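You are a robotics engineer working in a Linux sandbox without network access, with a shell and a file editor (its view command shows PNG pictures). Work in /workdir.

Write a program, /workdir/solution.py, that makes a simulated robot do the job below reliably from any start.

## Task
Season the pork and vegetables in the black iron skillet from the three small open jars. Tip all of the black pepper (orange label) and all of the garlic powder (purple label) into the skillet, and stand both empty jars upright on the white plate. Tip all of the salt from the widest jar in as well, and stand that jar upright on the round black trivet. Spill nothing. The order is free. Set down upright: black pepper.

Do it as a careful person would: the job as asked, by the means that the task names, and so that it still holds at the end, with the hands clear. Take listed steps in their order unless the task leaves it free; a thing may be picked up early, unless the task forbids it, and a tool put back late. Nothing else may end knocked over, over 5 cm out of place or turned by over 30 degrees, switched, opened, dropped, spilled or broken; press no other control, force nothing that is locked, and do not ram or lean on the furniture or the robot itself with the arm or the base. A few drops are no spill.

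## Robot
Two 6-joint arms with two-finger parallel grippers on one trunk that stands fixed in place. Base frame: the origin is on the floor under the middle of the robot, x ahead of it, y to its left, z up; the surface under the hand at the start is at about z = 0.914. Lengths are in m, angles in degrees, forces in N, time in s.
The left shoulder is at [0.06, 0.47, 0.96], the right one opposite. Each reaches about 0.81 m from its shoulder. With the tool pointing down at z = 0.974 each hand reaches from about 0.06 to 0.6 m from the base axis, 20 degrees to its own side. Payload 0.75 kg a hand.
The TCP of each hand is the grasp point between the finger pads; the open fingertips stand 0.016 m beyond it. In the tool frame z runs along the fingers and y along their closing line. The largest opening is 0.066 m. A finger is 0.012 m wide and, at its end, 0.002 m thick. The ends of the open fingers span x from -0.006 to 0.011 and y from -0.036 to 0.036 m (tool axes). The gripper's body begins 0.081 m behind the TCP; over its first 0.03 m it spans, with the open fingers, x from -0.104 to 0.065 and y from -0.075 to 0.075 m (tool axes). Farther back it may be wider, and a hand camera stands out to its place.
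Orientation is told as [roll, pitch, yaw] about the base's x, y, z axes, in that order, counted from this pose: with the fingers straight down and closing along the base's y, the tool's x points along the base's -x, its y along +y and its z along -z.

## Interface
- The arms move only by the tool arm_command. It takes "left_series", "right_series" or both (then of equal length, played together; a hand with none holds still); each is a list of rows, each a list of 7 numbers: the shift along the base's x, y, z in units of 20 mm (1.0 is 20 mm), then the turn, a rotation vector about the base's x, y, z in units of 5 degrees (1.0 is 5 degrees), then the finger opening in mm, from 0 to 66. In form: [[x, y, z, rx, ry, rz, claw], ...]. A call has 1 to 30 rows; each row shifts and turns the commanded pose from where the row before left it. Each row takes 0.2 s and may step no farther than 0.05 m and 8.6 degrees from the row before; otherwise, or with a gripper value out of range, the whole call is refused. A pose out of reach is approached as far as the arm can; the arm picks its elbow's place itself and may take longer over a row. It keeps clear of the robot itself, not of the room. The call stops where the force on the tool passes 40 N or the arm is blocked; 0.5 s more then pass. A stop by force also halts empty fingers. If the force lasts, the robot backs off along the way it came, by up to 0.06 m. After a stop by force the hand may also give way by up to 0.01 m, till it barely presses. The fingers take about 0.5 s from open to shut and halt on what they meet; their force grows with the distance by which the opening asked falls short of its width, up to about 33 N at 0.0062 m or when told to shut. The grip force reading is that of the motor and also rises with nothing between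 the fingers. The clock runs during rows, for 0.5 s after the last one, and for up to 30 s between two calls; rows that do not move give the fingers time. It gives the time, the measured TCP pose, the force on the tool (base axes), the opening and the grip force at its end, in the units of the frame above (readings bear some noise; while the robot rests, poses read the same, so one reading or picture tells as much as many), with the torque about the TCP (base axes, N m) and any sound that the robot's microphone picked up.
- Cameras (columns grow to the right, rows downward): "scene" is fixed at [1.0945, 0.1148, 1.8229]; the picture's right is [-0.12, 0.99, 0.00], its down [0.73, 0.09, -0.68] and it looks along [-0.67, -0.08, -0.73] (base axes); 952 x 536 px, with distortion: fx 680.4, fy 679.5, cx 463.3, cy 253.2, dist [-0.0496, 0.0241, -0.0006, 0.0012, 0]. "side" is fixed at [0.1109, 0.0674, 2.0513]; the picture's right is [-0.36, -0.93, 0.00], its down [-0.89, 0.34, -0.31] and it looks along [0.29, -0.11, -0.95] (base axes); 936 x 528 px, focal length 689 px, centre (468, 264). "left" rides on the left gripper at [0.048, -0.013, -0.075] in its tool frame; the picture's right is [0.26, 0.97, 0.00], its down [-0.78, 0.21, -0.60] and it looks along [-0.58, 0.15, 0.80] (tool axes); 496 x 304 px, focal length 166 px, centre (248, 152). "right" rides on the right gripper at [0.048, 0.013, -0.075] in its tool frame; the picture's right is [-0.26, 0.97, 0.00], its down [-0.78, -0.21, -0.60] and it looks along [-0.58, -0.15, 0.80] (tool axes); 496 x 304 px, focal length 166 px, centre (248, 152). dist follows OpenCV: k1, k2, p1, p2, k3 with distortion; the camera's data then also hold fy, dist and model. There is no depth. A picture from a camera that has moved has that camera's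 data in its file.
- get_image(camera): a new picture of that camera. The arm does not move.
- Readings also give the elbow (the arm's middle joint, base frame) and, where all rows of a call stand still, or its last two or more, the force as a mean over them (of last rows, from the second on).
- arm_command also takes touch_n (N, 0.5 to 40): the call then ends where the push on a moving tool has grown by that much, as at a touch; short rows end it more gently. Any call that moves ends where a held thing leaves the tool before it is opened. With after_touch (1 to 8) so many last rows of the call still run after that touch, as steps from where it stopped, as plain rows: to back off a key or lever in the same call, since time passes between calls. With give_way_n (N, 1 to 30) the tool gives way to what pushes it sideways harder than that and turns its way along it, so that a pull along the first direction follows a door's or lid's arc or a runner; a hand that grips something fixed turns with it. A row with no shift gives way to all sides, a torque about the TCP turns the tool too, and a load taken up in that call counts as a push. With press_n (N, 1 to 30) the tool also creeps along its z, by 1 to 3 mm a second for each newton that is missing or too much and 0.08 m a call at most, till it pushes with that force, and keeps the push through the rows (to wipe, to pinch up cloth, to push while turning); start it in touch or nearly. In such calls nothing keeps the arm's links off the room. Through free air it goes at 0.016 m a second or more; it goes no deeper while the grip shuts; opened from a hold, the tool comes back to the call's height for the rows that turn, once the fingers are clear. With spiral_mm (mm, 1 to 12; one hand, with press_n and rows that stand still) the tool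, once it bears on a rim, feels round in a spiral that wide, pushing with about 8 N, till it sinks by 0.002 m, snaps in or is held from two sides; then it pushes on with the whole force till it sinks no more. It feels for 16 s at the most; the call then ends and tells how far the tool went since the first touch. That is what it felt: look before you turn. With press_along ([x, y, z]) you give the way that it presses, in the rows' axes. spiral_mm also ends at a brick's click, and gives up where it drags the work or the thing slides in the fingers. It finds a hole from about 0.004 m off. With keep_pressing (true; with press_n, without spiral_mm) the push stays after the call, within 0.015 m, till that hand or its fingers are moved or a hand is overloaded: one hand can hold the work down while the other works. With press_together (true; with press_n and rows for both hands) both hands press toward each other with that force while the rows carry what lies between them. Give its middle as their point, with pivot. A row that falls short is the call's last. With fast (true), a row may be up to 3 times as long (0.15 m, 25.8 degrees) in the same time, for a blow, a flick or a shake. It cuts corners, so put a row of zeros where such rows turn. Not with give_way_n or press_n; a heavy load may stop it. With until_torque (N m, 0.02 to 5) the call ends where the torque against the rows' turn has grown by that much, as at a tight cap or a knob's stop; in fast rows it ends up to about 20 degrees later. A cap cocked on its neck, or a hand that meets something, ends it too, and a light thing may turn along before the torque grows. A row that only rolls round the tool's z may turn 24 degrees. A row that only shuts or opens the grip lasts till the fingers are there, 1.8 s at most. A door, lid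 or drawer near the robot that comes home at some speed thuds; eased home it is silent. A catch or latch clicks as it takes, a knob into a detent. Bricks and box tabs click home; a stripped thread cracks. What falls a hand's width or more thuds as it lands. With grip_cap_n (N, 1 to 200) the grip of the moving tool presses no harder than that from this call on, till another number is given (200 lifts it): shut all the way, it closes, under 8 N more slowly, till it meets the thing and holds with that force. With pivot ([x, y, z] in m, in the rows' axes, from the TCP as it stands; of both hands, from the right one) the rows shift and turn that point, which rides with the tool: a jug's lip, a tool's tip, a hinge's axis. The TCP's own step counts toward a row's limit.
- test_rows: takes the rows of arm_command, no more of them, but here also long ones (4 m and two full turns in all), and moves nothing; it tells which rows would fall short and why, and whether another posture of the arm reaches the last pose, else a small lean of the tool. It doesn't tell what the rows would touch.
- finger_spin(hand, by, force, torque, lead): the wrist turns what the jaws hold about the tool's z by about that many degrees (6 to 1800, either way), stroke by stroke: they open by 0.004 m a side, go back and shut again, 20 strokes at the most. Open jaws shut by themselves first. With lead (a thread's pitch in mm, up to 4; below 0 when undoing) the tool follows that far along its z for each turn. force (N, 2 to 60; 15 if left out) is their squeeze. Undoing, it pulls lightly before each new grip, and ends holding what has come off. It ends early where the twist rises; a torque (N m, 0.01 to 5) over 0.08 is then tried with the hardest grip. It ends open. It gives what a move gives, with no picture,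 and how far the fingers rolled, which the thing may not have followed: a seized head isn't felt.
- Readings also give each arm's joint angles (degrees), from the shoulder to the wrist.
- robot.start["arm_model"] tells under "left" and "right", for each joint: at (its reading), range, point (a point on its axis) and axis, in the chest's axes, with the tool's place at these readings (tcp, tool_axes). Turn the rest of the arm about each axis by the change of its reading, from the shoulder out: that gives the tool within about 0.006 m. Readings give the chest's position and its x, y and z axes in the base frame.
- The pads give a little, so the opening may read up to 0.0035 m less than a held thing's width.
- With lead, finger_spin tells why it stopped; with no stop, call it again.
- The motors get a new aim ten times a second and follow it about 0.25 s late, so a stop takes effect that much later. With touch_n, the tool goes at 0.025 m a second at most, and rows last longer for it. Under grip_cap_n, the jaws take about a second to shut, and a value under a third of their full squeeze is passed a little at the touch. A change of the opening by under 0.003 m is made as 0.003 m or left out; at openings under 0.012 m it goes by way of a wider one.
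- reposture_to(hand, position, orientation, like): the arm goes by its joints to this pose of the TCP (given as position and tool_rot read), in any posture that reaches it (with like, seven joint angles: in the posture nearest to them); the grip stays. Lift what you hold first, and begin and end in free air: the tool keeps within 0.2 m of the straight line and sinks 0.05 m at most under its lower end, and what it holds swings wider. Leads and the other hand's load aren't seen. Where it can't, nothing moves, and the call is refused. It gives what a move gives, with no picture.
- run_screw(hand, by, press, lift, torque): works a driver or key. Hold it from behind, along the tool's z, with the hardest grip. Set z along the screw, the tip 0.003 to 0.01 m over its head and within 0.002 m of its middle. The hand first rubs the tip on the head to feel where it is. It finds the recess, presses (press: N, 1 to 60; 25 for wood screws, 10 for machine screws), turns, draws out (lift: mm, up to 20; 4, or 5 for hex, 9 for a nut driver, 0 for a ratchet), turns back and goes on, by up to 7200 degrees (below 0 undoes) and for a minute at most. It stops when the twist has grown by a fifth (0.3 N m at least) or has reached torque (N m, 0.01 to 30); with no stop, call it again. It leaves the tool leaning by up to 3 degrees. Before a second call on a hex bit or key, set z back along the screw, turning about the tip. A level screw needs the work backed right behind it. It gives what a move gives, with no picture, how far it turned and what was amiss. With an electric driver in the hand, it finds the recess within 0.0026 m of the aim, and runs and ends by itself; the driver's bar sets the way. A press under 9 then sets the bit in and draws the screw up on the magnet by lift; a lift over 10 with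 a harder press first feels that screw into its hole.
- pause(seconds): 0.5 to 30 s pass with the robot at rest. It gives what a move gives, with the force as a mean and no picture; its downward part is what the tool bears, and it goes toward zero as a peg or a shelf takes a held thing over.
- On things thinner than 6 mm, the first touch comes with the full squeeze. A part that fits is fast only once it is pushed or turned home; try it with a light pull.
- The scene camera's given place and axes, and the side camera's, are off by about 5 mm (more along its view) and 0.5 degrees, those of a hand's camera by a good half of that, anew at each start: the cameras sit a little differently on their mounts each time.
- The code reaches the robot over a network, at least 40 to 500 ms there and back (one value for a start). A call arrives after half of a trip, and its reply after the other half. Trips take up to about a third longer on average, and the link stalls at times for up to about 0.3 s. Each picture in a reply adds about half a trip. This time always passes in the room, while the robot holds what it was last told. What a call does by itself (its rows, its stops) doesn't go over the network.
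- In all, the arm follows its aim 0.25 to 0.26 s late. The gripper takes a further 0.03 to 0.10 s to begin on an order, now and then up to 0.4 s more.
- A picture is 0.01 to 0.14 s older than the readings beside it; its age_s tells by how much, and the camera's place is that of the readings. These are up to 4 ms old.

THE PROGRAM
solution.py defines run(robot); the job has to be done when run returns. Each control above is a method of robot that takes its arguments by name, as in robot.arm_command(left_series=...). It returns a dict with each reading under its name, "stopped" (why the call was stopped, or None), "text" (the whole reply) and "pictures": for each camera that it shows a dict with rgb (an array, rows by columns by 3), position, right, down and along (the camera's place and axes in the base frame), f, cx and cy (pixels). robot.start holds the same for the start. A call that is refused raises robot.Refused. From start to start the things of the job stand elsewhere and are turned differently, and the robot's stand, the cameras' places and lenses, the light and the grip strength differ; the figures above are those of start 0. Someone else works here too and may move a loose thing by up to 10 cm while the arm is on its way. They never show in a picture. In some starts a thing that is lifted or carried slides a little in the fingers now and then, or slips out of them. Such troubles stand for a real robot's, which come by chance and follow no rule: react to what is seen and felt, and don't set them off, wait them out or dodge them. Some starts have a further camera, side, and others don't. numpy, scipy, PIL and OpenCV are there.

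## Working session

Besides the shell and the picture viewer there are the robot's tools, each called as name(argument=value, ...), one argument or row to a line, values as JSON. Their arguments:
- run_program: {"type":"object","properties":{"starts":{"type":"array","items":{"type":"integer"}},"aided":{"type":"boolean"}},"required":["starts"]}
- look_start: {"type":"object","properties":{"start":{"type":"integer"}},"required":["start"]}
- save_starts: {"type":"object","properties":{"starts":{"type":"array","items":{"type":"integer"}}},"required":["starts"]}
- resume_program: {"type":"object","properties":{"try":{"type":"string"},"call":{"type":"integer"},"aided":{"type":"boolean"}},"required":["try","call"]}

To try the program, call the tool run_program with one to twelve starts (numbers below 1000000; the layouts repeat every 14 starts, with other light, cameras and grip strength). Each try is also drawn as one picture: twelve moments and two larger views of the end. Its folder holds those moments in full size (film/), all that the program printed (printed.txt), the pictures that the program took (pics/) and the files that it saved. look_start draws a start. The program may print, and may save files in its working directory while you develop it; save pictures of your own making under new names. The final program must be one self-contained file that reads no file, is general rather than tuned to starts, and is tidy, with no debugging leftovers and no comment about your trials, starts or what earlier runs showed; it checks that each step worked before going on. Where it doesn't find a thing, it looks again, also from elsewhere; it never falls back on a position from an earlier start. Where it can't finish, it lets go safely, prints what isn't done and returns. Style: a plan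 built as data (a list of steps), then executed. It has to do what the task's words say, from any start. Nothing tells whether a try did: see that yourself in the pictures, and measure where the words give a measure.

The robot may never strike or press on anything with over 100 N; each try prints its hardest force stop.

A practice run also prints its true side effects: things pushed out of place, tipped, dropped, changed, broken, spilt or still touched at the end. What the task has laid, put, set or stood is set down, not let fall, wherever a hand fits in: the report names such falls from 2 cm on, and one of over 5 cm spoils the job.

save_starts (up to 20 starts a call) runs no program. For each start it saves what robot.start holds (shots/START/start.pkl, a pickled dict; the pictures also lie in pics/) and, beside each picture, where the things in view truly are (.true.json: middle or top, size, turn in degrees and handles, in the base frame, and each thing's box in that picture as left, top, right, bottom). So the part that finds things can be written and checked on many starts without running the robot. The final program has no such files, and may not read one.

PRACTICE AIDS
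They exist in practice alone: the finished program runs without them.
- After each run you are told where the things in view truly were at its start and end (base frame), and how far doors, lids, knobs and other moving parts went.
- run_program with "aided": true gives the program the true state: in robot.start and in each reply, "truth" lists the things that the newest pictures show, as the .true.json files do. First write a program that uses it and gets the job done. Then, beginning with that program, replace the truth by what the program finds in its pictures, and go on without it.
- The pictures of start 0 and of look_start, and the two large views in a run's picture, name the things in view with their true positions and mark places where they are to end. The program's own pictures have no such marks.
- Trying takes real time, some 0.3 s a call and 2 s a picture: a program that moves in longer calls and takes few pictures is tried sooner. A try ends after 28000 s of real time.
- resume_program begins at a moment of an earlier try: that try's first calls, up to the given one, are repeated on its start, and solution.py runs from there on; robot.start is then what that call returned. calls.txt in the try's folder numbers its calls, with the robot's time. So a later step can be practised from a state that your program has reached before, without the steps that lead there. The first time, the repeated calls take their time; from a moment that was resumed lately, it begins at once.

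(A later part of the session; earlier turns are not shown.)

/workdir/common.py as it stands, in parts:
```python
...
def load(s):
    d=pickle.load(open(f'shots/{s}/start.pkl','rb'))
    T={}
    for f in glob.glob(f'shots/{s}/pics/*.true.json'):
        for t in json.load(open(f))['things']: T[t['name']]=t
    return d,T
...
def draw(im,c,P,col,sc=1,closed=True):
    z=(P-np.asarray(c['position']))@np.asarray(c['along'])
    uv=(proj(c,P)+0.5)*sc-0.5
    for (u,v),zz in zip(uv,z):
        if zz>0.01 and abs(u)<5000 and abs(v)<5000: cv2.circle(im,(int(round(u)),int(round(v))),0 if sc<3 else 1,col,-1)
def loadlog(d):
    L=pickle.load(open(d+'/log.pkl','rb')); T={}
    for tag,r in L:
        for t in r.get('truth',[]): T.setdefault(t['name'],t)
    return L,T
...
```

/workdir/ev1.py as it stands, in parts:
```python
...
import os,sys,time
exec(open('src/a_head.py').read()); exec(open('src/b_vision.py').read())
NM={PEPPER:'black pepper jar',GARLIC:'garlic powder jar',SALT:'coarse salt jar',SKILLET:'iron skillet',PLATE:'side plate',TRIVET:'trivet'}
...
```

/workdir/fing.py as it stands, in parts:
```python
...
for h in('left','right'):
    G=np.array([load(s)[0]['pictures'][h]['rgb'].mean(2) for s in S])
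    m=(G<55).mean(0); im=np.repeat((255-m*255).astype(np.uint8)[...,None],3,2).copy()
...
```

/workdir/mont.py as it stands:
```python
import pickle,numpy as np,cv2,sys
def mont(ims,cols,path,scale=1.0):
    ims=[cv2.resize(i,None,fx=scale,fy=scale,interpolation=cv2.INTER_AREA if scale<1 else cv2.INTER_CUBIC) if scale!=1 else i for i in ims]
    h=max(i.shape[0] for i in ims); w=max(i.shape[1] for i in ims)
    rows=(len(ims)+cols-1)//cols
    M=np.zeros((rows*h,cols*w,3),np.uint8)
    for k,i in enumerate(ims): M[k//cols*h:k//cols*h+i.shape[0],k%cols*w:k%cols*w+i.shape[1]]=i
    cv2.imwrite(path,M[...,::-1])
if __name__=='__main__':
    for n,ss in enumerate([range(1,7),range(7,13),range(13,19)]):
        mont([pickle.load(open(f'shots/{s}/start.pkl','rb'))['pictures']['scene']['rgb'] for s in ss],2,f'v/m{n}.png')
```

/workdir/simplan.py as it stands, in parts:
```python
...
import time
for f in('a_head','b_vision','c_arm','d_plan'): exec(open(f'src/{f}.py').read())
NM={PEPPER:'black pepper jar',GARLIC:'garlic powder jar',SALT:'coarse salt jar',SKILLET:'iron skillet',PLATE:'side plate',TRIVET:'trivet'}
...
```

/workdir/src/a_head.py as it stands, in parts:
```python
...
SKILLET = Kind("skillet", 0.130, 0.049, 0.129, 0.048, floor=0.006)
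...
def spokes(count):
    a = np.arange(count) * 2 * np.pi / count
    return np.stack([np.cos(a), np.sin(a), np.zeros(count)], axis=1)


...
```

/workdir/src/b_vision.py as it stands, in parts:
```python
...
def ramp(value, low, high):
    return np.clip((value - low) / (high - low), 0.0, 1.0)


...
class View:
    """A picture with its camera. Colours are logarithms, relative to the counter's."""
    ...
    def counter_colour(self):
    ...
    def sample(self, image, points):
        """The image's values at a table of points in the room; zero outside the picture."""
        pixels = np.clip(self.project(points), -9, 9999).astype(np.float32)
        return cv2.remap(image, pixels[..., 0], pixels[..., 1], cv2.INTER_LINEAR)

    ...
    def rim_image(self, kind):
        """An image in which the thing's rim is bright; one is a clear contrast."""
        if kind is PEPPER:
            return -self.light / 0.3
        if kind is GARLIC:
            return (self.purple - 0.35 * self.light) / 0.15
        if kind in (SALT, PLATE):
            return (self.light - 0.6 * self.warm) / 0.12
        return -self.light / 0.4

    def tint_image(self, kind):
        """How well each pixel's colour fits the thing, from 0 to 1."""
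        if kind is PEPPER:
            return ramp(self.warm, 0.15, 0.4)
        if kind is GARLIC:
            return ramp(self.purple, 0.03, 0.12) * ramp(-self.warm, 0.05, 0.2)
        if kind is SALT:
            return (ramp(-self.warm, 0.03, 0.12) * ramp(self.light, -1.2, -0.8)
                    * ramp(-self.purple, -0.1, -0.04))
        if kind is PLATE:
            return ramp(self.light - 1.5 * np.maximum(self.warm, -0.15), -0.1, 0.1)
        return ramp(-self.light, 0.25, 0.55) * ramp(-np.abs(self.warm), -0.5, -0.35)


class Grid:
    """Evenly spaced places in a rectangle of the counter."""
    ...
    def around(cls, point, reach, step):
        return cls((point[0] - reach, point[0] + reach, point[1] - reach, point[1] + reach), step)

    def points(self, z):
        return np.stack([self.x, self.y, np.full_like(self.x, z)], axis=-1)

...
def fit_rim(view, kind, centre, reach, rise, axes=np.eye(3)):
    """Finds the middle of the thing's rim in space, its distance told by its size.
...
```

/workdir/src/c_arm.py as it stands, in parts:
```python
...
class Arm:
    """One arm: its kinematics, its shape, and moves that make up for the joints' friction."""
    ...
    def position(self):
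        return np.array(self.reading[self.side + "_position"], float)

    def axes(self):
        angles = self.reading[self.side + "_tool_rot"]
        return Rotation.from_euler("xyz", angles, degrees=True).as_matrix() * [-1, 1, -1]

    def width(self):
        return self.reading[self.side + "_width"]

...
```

View /workdir/start0/pics/000_scene.png

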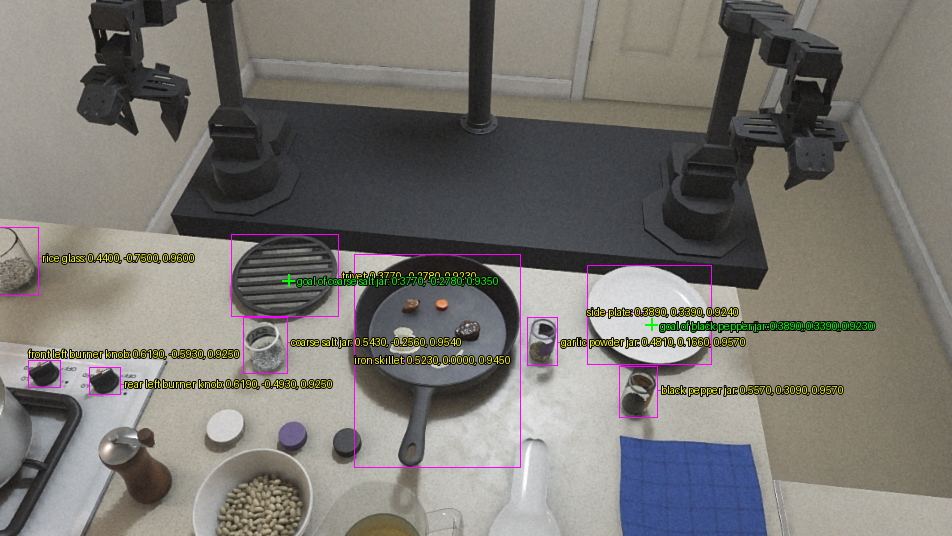

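```bash
cd /workdir; cat exp3.py | head -150; python3 - <<'E'
from common import *
L,T=loadlog('runs/005_start5')
print([ (i,t) for i,(t,r) in enumerate(L)])
E
```

```text
def run(robot):
    x=Y(robot)
    try:
      for h,n,dst,zs,sg in(('left','black pepper jar','side plate',0.009,1),('right','coarse salt jar','trivet',0.018,-1)):
        J=np.array(x.truth[n]['centre']); g=np.array([J[0],J[1],0.965]); sh=np.array([0.06,0.47*sg])
        rad=lambda p:np.degrees(np.arctan2(p[1]-sh[1],p[0]-sh[0]))
        K=x.K[h]
        for dl in(-25,-15,-10,10,15,25):
            q,e=K.ik(g,tool(rad(g)+dl,45),np.radians([0,10,90,0,30,0])); P(dl,np.degrees(q),e)
        az=rad(g)+18*sg
        q,e=K.ik(g,tool(az,45),np.radians([0,10,90,0,30,0])); q,e=K.ik(g+[0,0,0.12],tool(az,45),q); P(np.degrees(q))
        q2,e=K.ik(g+[0,0,0.12],tool(az,45,10),q); sgn=np.sign(q2[5]-q[5])*-np.sign(q[5]); P('sgn',sgn)
        R=tool(az,45,180); u=np.array([np.cos(np.radians(az)),np.sin(np.radians(az)),0])
        hov=g-0.05*u+[0,0,0.12]
        x.path(h,[(hov,tool(az,45)),(hov,tool(az,45,90*sgn)),(hov,R)],'hov'); x.pic(h,'hov')
        x.to(h,g-0.045*u+[0,0,0.045],R,'pre'); x.pic(h,'pre')
        x.to(h,g-0.02*u+[0,0,0.02],R,'pre2',step=0.01); x.pic(h,'pre2')
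        x.to(h,g,R,'at',step=0.01); x.pic(h,'at')
        r=x.call('close','arm_command',**{h+'_series':[[0]*7]*3}); x.claw[h]=0; P(r['text']); x.pic(h,'held'); x.tr(n)
        x.path(h,[(g+[0,0,0.11],R)],'lift',step=0.02); x.pic(h,'lift'); x.tr(n)
        S=np.array(x.truth['iron skillet']['centre'])-[0.0625,0,0]; S[2]=1.05
        a2=rad(S)+18*sg
        x.to(h,S,tool(a2,45,180),'over',tol=0.008); x.pic(h,'over')
        a3=rad(S)
        for be,ro in((35,30),(25,60),(15,80),(10,95),(8,110),(5,125),(3,145),(0,180),(-10,180)):
            x.path(h,[(S,tool(a3 if ro>50 else a2,be,sgn*(180-ro)))],f'pour{be}_{ro}',dstep=4); x.pic(h,'pour'); x.tr(n)
            if ro in(95,125,180): x.pic('scene','pour')
        x.path(h,[(S,tool(a3,10,sgn*90)),(S+[0,0,0.02],tool(a2,45,sgn*170)),(S+[0,0,0.03],tool(a2,45,180))],'back'); x.pic(h,'back')
        D=np.array(x.truth[dst]['centre']); D[2]=0.965+zs
        R=tool(rad(D)+18*sg,45,180)
        x.path(h,[(D+[0,0,0.1],R)],'overdst'); x.pic(h,'overdst')
        x.to(h,D+[0,0,0.015],R,'low'); x.pic(h,'low'); x.tr(n)
        for z in(0.008,0.002,-0.004):
            x.path(h,[(D+[0,0,z],R)],'down',step=0.004); x.tr(n)
        r=x.call('open','arm_command',**{h+'_series':[[0]*6+[66]]*3}); x.claw[h]=66; x.tr(n)
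        x.path(h,[(D-0.07*R[:,2],R),(D-0.07*R[:,2]+[0,0,0.1],R)],'away',step=0.02); x.pic(h,'away'); x.pic('scene','end')
    finally: x.save()
[(0, 'start'), (1, 'hov'), (2, 'hov'), (3, 'hov'), (4, 'pre'), (5, 'pre'), (6, 'pre2'), (7, 'pre2'), (8, 'at'), (9, 'at'), (10, 'close'), (11, 'held'), (12, 'tr'), (13, 'lift'), (14, 'lift'), (15, 'tr'), (16, 'over'), (17, 'over'), (18, 'pour35_30'), (19, 'pour'), (20, 'tr'), (21, 'pour25_60'), (22, 'pour'), (23, 'tr'), (24, 'pour15_80'), (25, 'pour'), (26, 'tr'), (27, 'pour10_95'), (28, 'pour'), (29, 'tr'), (30, 'pour'), (31, 'pour8_110'), (32, 'pour'), (33, 'tr'), (34, 'pour5_125'), (35, 'pour'), (36, 'tr'), (37, 'pour'), (38, 'pour3_145'), (39, 'pour'), (40, 'tr'), (41, 'pour0_180'), (42, 'pour'), (43, 'tr'), (44, 'pour'), (45, 'pour-10_180'), (46, 'pour'), (47, 'tr'), (48, 'pour'), (49, 'back'), (50, 'back'), (51, 'overdst'), (52, 'overdst'), (53, 'low'), (54, 'low'), (55, 'low'), (56, 'low'), (57, 'tr'), (58, 'down'), (59, 'down'), (60, 'tr'), (61, 'down'), (62, 'tr'), (63, 'down'), (64, 'tr'), (65, 'open'), (66, 'tr'), (67, 'away'), (68, 'away'), (69, 'end'), (70, 'hov'), (71, 'hov'), (72, 'hov'), (73, 'pre'), (74, 'pre'), (75, 'pre2'), (76, 'pre2'), (77, 'at'), (78, 'at'), (79, 'close'), (80, 'held'), (81, 'tr'), (82, 'lift'), (83, 'lift'), (84, 'tr'), (85, 'over'), (86, 'over'), (87, 'pour35_30'), (88, 'pour'), (89, 'tr'), (90, 'pour25_60'), (91, 'pour'), (92, 'tr'), (93, 'pour15_80'), (94, 'pour'), (95, 'tr'), (96, 'pour10_95'), (97, 'pour'), (98, 'tr'), (99, 'pour'), (100, 'pour8_110'), (101, 'pour'), (102, 'tr'), (103, 'pour5_125'), (104, 'pour'), (105, 'tr'), (106, 'pour'), (107, 'pour3_145'), (108, 'pour'), (109, 'tr'), (110, 'pour0_180'), (111, 'pour'), (112, 'tr'), (113, 'pour'), (114, 'pour-10_180'), (115, 'pour'),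 (116, 'tr'), (117, 'pour'), (118, 'back'), (119, 'back'), (120, 'overdst'), (121, 'overdst'), (122, 'low'), (123, 'low'), (124, 'low'), (125, 'low'), (126, 'tr'), (127, 'down'), (128, 'down'), (129, 'tr'), (130, 'down'), (131, 'tr'), (132, 'down'), (133, 'tr'), (134, 'open'), (135, 'tr'), (136, 'away'), (137, 'away'), (138, 'end')]
```

```bash
cd /workdir; cat > t_fit.py <<'E'
from common import *
import time
for f in('a_head','b_vision','c_arm','d_plan'): exec(open(f'src/{f}.py').read())
L,T=loadlog('runs/005_start5')
ims=[]
for side,kind,name,idx in(('left',PEPPER,'black pepper jar',(3,5,7,9,11,14,17,50,68)),('right',SALT,'coarse salt jar',(72,74,76,78,80,83,86,119,137))):
  for i in idx:
    tag,r=L[i]; c=r['pictures'][side]; v=View(c)
    tr={t['name']:t for t in r['truth']}.get(name)
    p=np.array(tr['centre']) if tr else np.array(T[name]['centre'])
    foot=p-UP*kind.height/2
    t0=time.time()
    cen,s=fit_rim(v,kind,foot+UP*kind.rim_height,0.015,0.015)
    print(side,tag,'err',(cen-foot-UP*kind.rim_height)*1000,'s %.2f'%s,'%.2fs'%(time.time()-t0))
    im=cv2.resize(c['rgb'],None,fx=2,fy=2,interpolation=cv2.INTER_CUBIC)
    draw(im,c,cen+spokes(24)*kind.rim_radius,(255,0,0),2); cv2.putText(im,tag,(4,24),0,0.8,(255,255,0),2)
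    ims.append(im)
mont(ims[:9],3,'v/a.png',0.66); mont(ims[9:],3,'v/b.png',0.66)
E
python3 t_fit.py
```

```text
left hov err [-1.1282  1.1273  0.4167] s 0.52 0.17s
left pre err [-3.0383 -0.4062 -0.    ] s 0.45 0.12s
left pre2 err [-0.1576 -0.5354 -3.75  ] s 0.55 0.10s
left at err [-3.2579  1.0529 -1.6667] s 0.33 0.09s
left held err [ 1.1051  1.0433 -8.3333] s 0.28 0.09s
left lift err [-3.4315  1.2373 -6.6667] s 0.26 0.09s
left over err [-18.8934  17.4673  15.    ] s 0.16 0.10s
left back err [  5.6662  82.2849 -15.    ] s 0.30 0.09s
left away err [ 1.8604 13.5228 -2.0833] s 0.05 0.09s
right hov err [-0.1692  5.4638 -8.3333] s 0.46 0.10s
right pre err [-4.3485  2.7825 -1.25  ] s 0.76 0.11s
right pre2 err [-3.0124  1.8708 -3.75  ] s 0.73 0.10s
right at err [-7.4265 -0.6453  2.0833] s 0.45 0.10s
right held err [-2.7086  1.2027 -5.    ] s 0.50 0.11s
right lift err [-0.3622  3.0847 -7.5   ] s 0.58 0.10s
right over err [-7.0646  0.0833 -0.4167] s 0.70 0.09s
right back err [-1.7883 -6.9617  0.    ] s 0.04 0.09s
right away err [-13.1382   1.9199 -10.8333] s 0.56 0.09s
```

View /workdir/v/a.png

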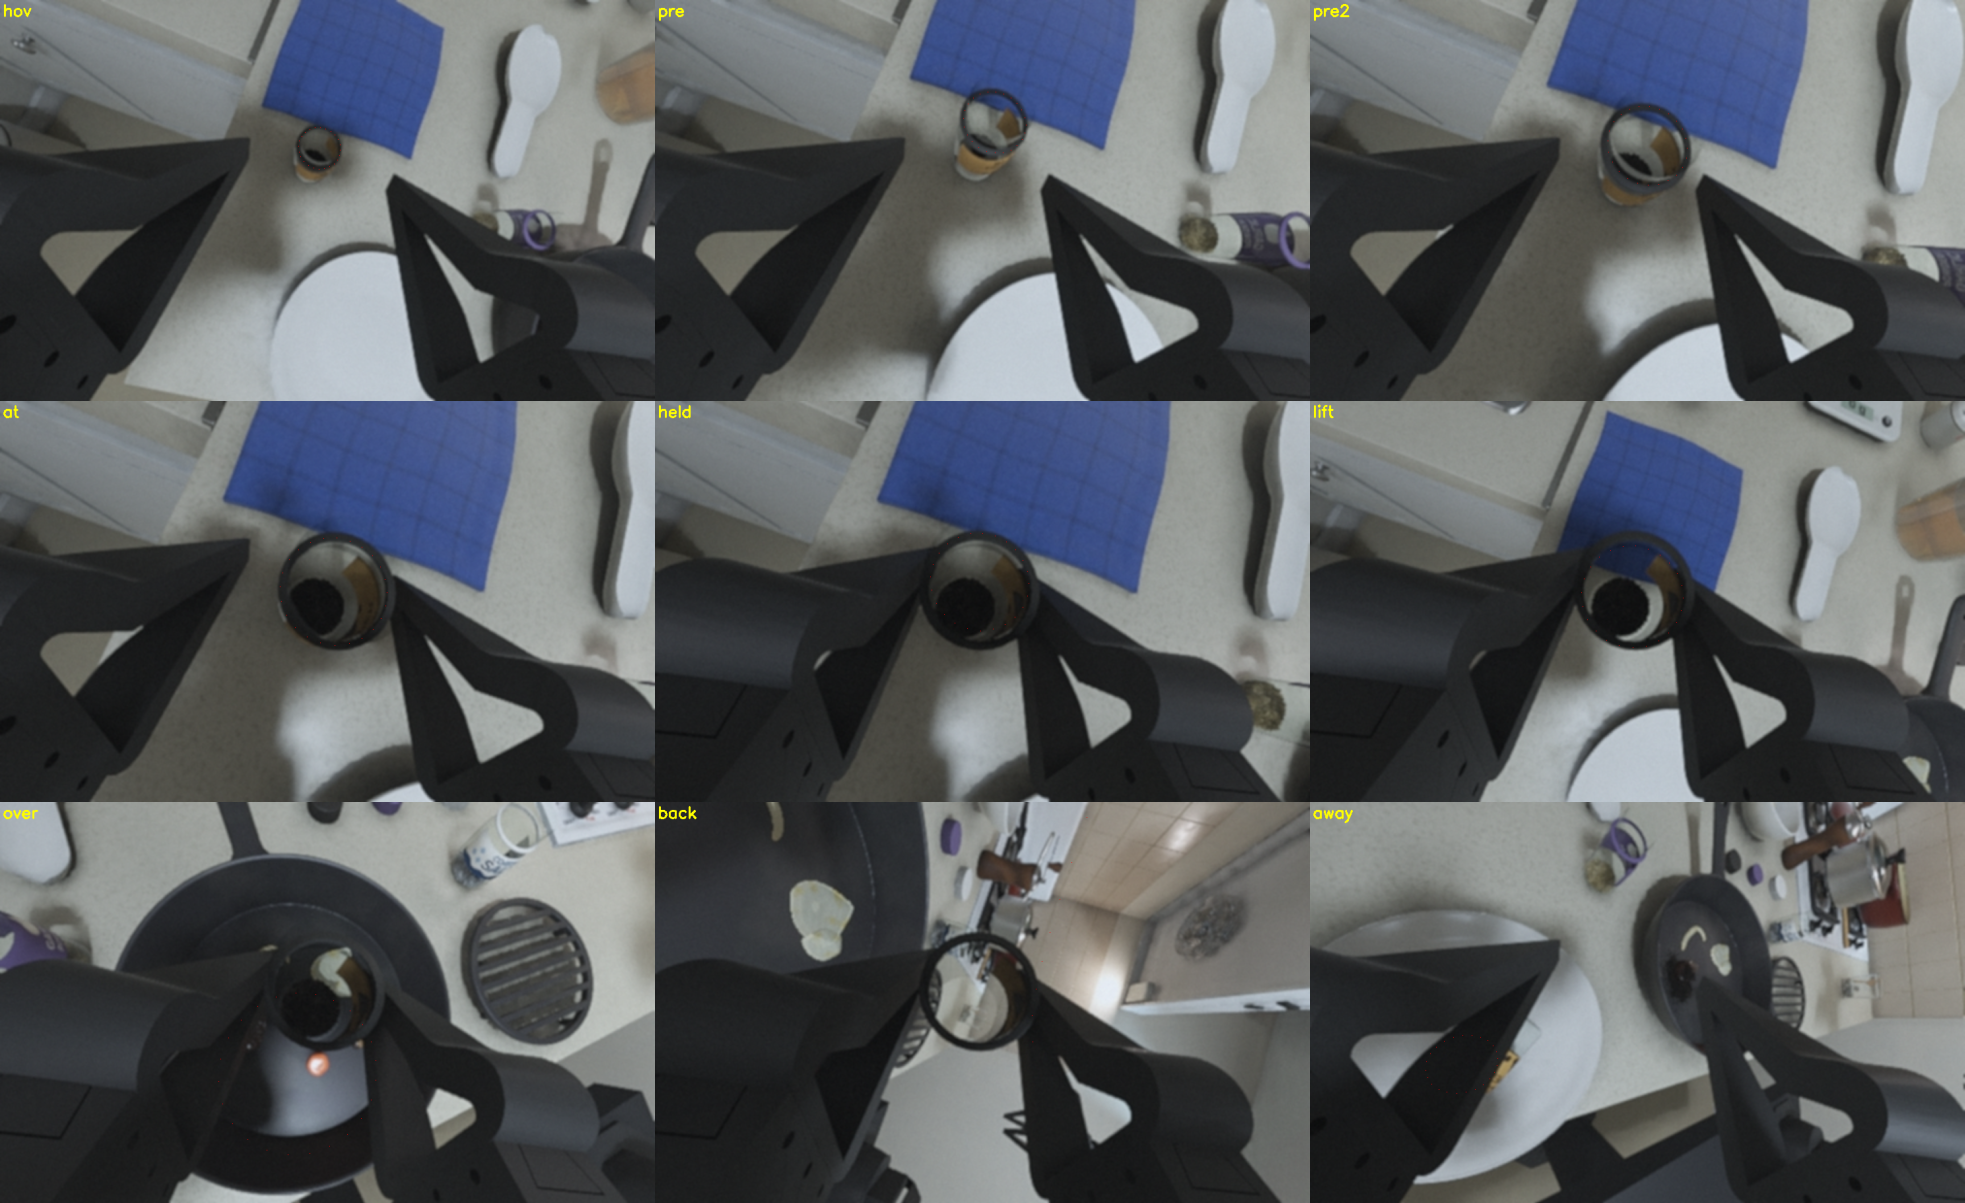

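View /workdir/v/b.png

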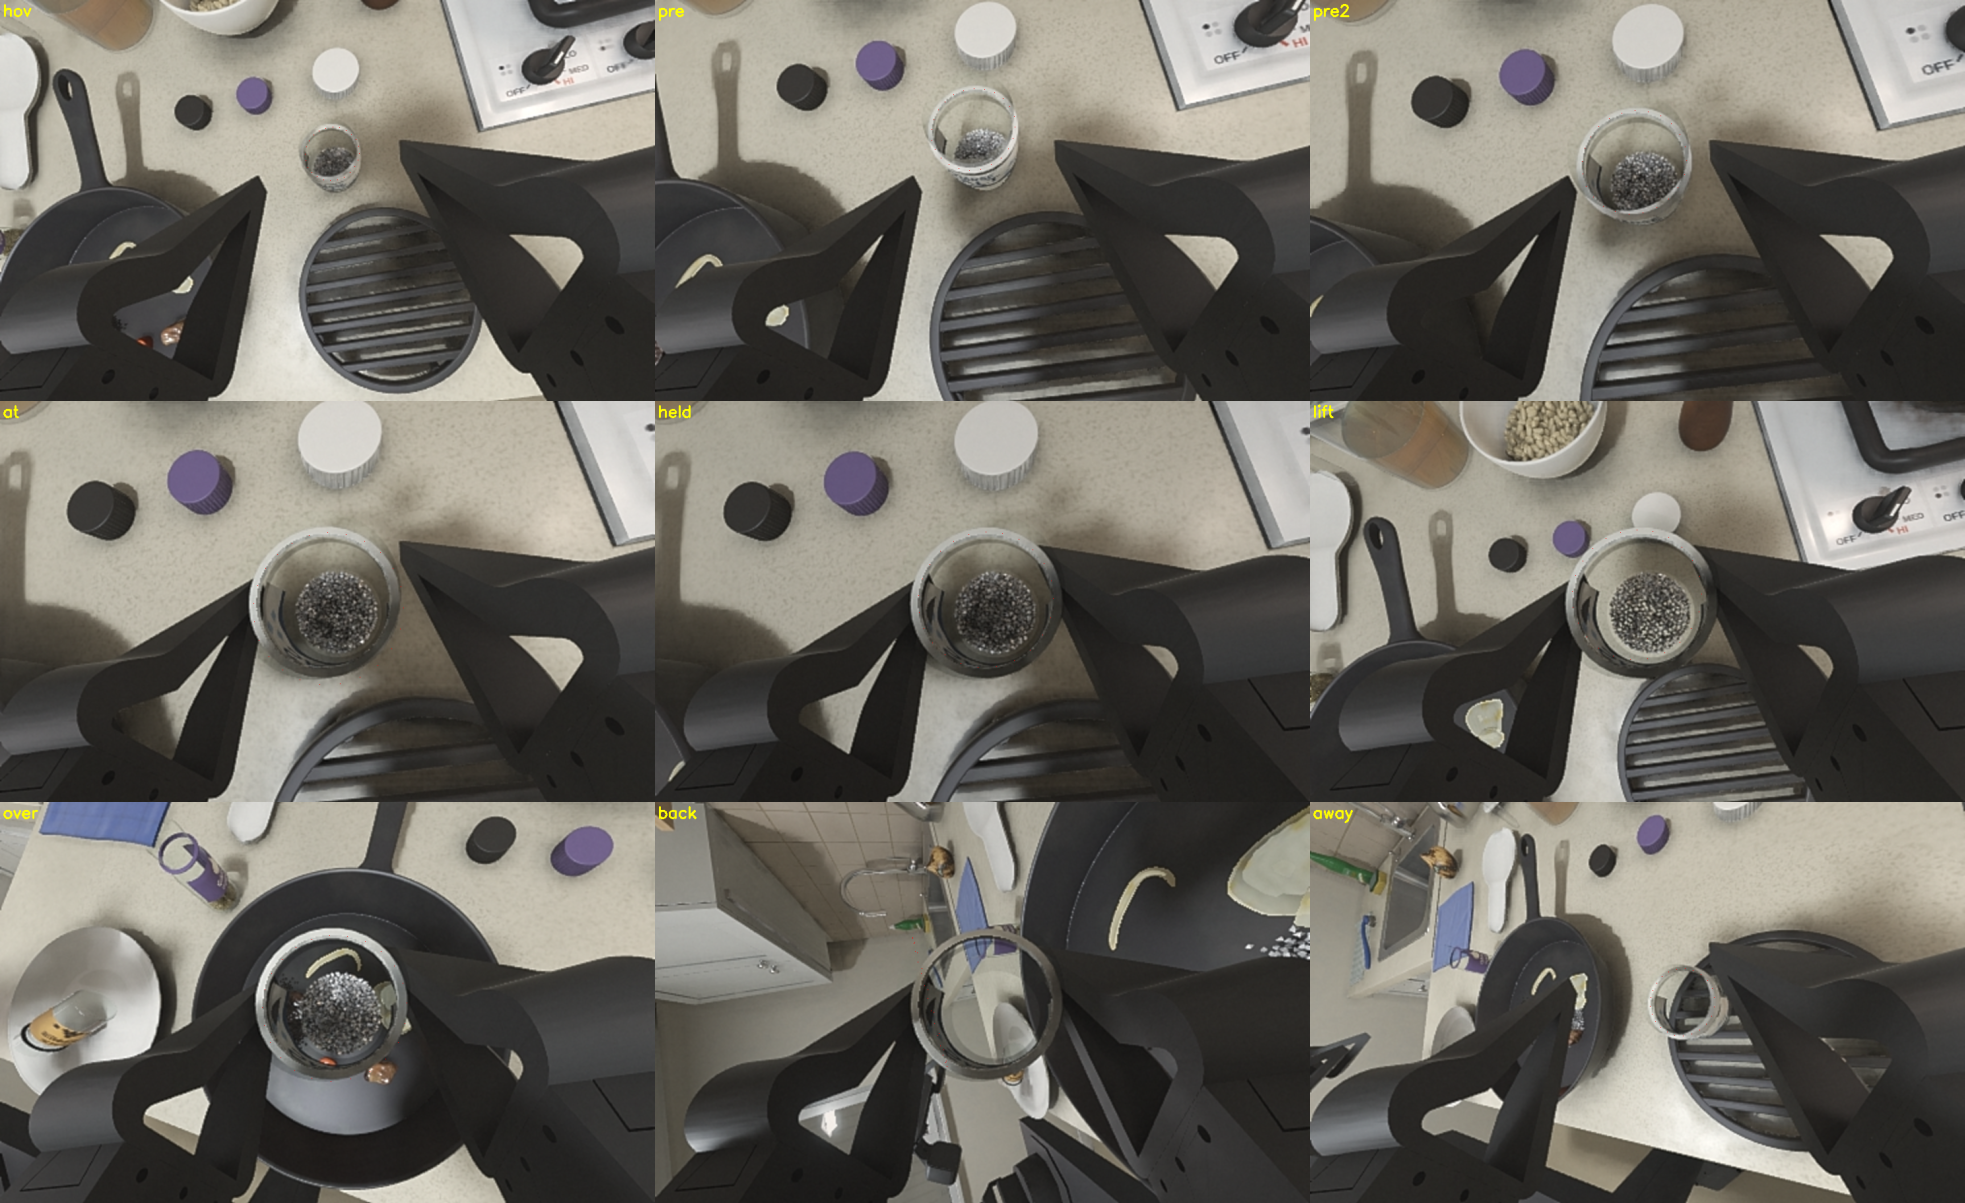

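```bash
cd /workdir; time python3 ev1.py skillet plate trivet; cat mont.py
```

```text
('skillet', 'scene') true [0.17 0.27 0.59] false [0.46 0.52 0.6 ] err [0.01  0.025]
     8 0.20/0.38 [-0.26  0.38] | 1 0.17/0.31 [-0.38  0.33] | 19 0.26/0.37 [-0.24 -0.39] | 107 0.27/0.37 [-0.34 -0.46]
('plate', 'scene') true [0.67 0.87 0.95] false [0.46 0.52 0.68] err [0.008 0.026]
     2 0.67/0.48 [ 0.   -0.76] | 14 0.96/0.68 [0.18 0.1 ] | 3 0.95/0.58 [0.16 0.13] | 9 0.87/0.53 [ 0.01 -0.77]
('trivet', 'scene') true [0.6  0.7  0.76] false [0.48 0.6  0.74] err [0.01  0.032]
     109 0.60/0.59 [-0.17 -0.11] | 107 0.71/0.63 [-0.26  0.72] | 5000 0.70/0.58 [-0.27  0.72] | 10 0.75/0.60 [-0.22  0.68]
('skillet', 'side') true [0.41 0.68 0.81] false [0.37 0.48 0.52] err [0.007 0.014]
     11 0.41/0.32 [-0.26 -0.46] | 900001 0.52/0.34 [-0.27  0.4 ] | 106 0.85/0.52 [-0.27  0.08] | 107 0.84/0.51 [-0.29 -0.08]
('plate', 'side') true [0.71 0.9  0.97] false [0.38 0.49 0.57] err [0.007 0.013]
     2 0.71/0.43 [0.   0.12] | 105 0.95/0.57 [ 0.27 -0.79] | 104 0.97/0.52 [ 0.28 -0.84] | 17 0.94/0.49 [ 0.28 -0.78]
('trivet', 'side') true [0.58 0.82 0.88] false [0.4  0.46 0.55] err [0.006 0.017]
     900001 0.59/0.41 [-0.14  0.36] | 11 0.58/0.38 [-0.14  0.25] | 102 0.86/0.55 [ 0.28 -0.22] | 109 0.64/0.41 [0.13 0.93]
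import pickle,numpy as np,cv2,sys
def mont(ims,cols,path,scale=1.0):
    ims=[cv2.resize(i,None,fx=scale,fy=scale,interpolation=cv2.INTER_AREA if scale<1 else cv2.INTER_CUBIC) if scale!=1 else i for i in ims]
    h=max(i.shape[0] for i in ims); w=max(i.shape[1] for i in ims)
    rows=(len(ims)+cols-1)//cols
    M=np.zeros((rows*h,cols*w,3),np.uint8)
    for k,i in enumerate(ims): M[k//cols*h:k//cols*h+i.shape[0],k%cols*w:k%cols*w+i.shape[1]]=i
    cv2.imwrite(path,M[...,::-1])
if __name__=='__main__':
    for n,ss in enumerate([range(1,7),range(7,13),range(13,19)]):
        mont([pickle.load(open(f'shots/{s}/start.pkl','rb'))['pictures']['scene']['rgb'] for s in ss],2,f'v/m{n}.png')
real	0m24.989s
user	0m24.641s
sys	0m0.284s
```

```bash
cd /workdir; cat > t_sk.py <<'E'
from ev1 import *
ims=[]
for s in (8,1,19,107,11,109):
    d,T=load(s); v=View(d['pictures']['scene'])
    p=np.array(T['iron skillet']['centre'])-[0.0625,0,0]
    g=Grid.around(p,0.2,0.0015); P=g.points(0.962)
    ims.append(v.sample(v.rgb,P).astype(np.uint8))
    ims.append(np.repeat((v.sample(v.tint_image(SKILLET),P)*255).astype(np.uint8)[...,None],3,2))
    print(s,v.counter_colour(),v.position)
mont(ims,4,'v/a.png',1)
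E
python3 t_sk.py
```

```text
8 [171.1738 169.5918 157.5312] [ 1.052  -0.0983  1.9029]
1 [182.7939 183.9062 176.627 ] [ 1.132  -0.1565  1.9313]
19 [183.125  182.6582 172.6187] [ 1.0801 -0.2218  1.8585]
107 [177.     178.397  170.1426] [ 1.1545 -0.1311  1.8665]
11 [218.6802 216.7246 201.4541] [0.8316 0.5398 1.8264]
109 [192.5    193.9883 184.1064] [1.1096 0.3195 1.7572]
```

View /workdir/v/a.png

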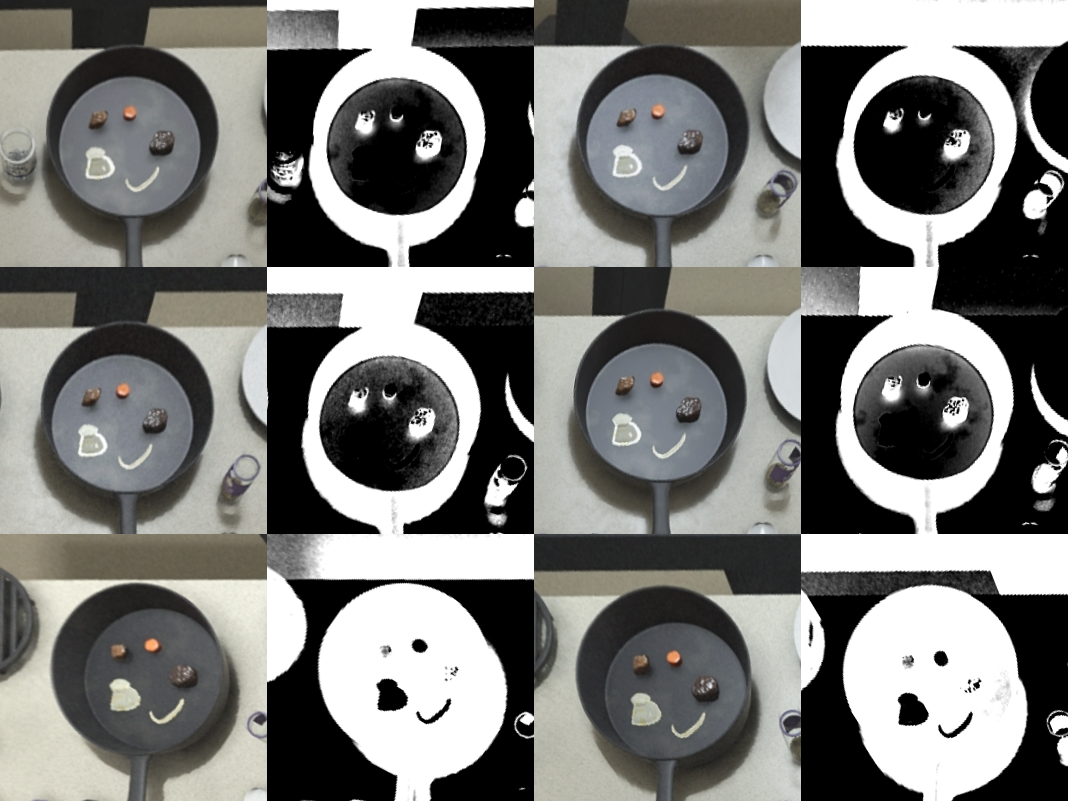

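```bash
cd /workdir; python3 - <<'E'
s=open('src/b_vision.py').read()
s=s.replace("""        return -self.light / 0.4

""","""        return (-self.light - 2 * self.warm) / 0.4

""")
s=s.replace("""        return ramp(-self.light, 0.25, 0.55) * ramp(-np.abs(self.warm), -0.5, -0.35)""","""        return ramp(-self.light - 2 * self.warm, 0.25, 0.55) * ramp(self.warm, -0.55, -0.4)""")
open('src/b_vision.py','w').write(s)
E
time python3 ev1.py skillet trivet
```

```text
('skillet', 'scene') true [0.5  0.62 0.71] false [0.46 0.52 0.67] err [0.009 0.025]
     100 0.64/0.67 [-0.29 -0.48] | 654321 0.61/0.50 [0.01 0.05] | 101 0.69/0.55 [-0.28  0.51] | 5 0.65/0.51 [ 0.03 -0.06]
('trivet', 'scene') true [0.67 0.77 0.86] false [0.54 0.64 0.75] err [0.01  0.032]
     0 0.70/0.59 [ 0.35 -0.3 ] | 5000 0.78/0.64 [-0.27  0.72] | 104 0.93/0.75 [-0.01  0.04] | 654321 0.67/0.54 [-0.24  0.42]
('skillet', 'side') true [0.82 0.86 0.93] false [0.42 0.74 0.78] err [0.006 0.012]
     1 0.96/0.78 [-0.38 -0.11] | 123456 0.95/0.77 [-0.34 -0.07] | 107 0.95/0.76 [-0.29 -0.08] | 77778 0.94/0.75 [-0.29  0.13]
('trivet', 'side') true [0.68 0.85 0.94] false [0.46 0.55 0.58] err [0.006 0.015]
     12 0.82/0.52 [-0.16  0.09] | 14 0.88/0.55 [ 0.38 -0.29] | 77778 0.95/0.58 [ 0.32 -0.2 ] | 102 0.93/0.57 [ 0.28 -0.22]
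real	0m13.368s
user	0m13.405s
sys	0m0.144s
```

```bash
cd /workdir; cat > t_fing.py <<'E'
from ev1 import *
exec(open('src/c_arm.py').read())
S=sorted(map(int,os.listdir('shots')))
class R: pass
ims=[]
for side in('left','right'):
  acc={1:[], -1:[]}
  for s in S:
    d,T=load(s); r=R(); r.start=d; a=Arm(r,side); v=View(d['pictures'][side])
    x,z=np.meshgrid(np.arange(-0.04,0.04,0.0002),np.arange(-0.06,0.03,0.0002),indexing='ij')
    for sg in(1,-1):
        P=np.stack([x,np.full_like(x,sg*a.width()/2),z],-1)@a.axes().T+a.position()
        acc[sg].append(v.sample(v.rgb,P).mean(-1))
  for sg in(1,-1):
    m=np.mean(acc[sg],0); im=np.repeat(np.clip(m*2,0,255).astype(np.uint8)[...,None],3,2)
    for k in range(0,450,50): im[:,k,0]=200
    for k in range(0,400,50): im[k,:,0]=200
    ims.append(im)
mont(ims,4,'v/a.png',0.8)
E
python3 t_fing.py
```

```text
(no output)
```

View /workdir/v/a.png

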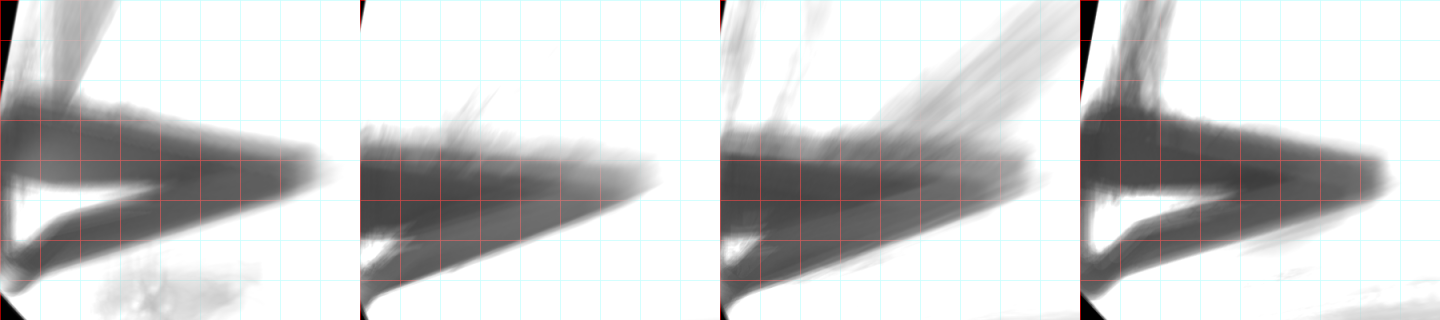

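```bash
cd /workdir; cat > t_fing2.py <<'E'
from ev1 import *
exec(open('src/c_arm.py').read())
S=sorted(map(int,os.listdir('shots')))
class R: pass
D=[]
for s in S:
    d,T=load(s); r=R(); r.start=d
    for side in('left','right'):
        a=Arm(r,side); D.append((s,side,a,View(d['pictures'][side])))
def edge(a,v,sg,E):
    sh=np.arange(-0.008,0.008,0.0002)
    line=np.linspace(E[0],E[1],20)+[0,a.width()/2,0]
    P=(line*[1,sg,1])[None]+sh[:,None,None]*np.array([0,1,0])
    f=lambda o:v.sample(v.light,(P+[0,sg*o,0])@a.axes().T+a.position())
    c=np.tanh((f(-0.0008)-f(0.0008))/0.5).mean(1)
    return sh[c.argmax()],c.max()
E=np.array([[-0.012,0,-0.03],[-0.004,0,0.010]])
from scipy.optimize import minimize
def cost(p):
    E=np.array([[p[0],p[1],-0.03],[p[2],p[3],0.010]])*[1e-3,1e-3,1]
    r=np.array([[edge(a,v,sg,E) for sg in(1,-1)] for s,side,a,v in D[:40]])
    ok=r[:,:,1].min(1)>0.5
    return -r[:,:,1].mean()+0.1*abs(np.median((r[:,0,0]-r[:,1,0])[ok]))*1000+0.1*abs(np.mean([(r[i,:,0].mean())*(1 if D[i][1]=='left' else -1) for i in range(40) if ok[i]]))*1000
o=minimize(cost,[-12,0,-4,0],method='Nelder-Mead',options=dict(maxfev=200,initial_simplex=np.array([-12,0,-4,0])+np.vstack([np.zeros(4),np.eye(4)*2]))); p=o.x; print(p,o.fun)
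E=np.array([[p[0],p[1],-0.03],[p[2],p[3],0.010]])*[1e-3,1e-3,1]
out=[]
for s,side,a,v in D:
    r=np.array([edge(a,v,sg,E) for sg in(1,-1)]); out.append([side=='left',*(r[:,0]*1000),*r[:,1]])
out=np.array(out); print(out[:24].round(2))
ok=out[:,3:].min(1)>0.5; print(ok.mean())
for l in(0,1):
    o=out[ok&(out[:,0]==l)]; m=o[:,1:3].mean(1); print(l,m.mean(),m.std(),abs(m).max(),(o[:,1]-o[:,2]).mean(),(o[:,1]-o[:,2]).std())
E
time python3 t_fing2.py
```

```text
[-18.7675   5.4513  -5.1914   1.2616] -0.8570375882089135
[[ 1.   -3.6  -3.    0.95  0.95]
 [ 0.   -1.4   0.8   0.95  0.94]
 [ 1.    2.   -3.    0.95  0.5 ]
 [ 0.   -2.4  -0.4   0.76  0.95]
 [ 1.   -1.2  -4.6   0.95  0.44]
 [ 0.   -1.8   1.    0.69  0.97]
 [ 1.    1.    2.2   0.98  0.98]
 [ 0.    2.    1.6   0.64  0.94]
 [ 1.   -1.4   0.4   0.96  0.98]
 [ 0.    1.   -0.8   0.66  0.99]
 [ 1.   -2.6  -1.4   0.9   0.96]
 [ 0.   -1.4   2.4   0.72  0.98]
 [ 1.   -0.4  -0.    0.98  0.5 ]
 [ 0.   -0.6  -1.8   0.6   0.96]
 [ 1.   -1.   -1.2   0.94  0.97]
 [ 0.    1.   -1.2   0.68  0.98]
 [ 1.    3.4   2.4   0.94  0.97]
 [ 0.    3.   -4.8   0.75  0.96]
 [ 1.    2.2  -7.8   0.95  0.44]
 [ 0.   -0.2  -0.4   0.77  0.99]
 [ 1.   -1.8  -3.    0.97  0.37]
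 [ 0.   -1.4  -2.8   0.95  0.95]
 [ 1.    1.8  -2.    0.96  0.97]
 [ 0.   -1.   -1.    0.8   0.98]]
0.8625
0 -0.2575000000000135 1.6375114503416428 5.000000000000005 0.9049999999999985 2.732759594256321
1 -0.38275862068966837 1.9569626299036638 4.499999999999978 -0.4896551724137922 2.4266259856428976
real	0m7.343s
user	0m6.631s
sys	0m0.873s
```

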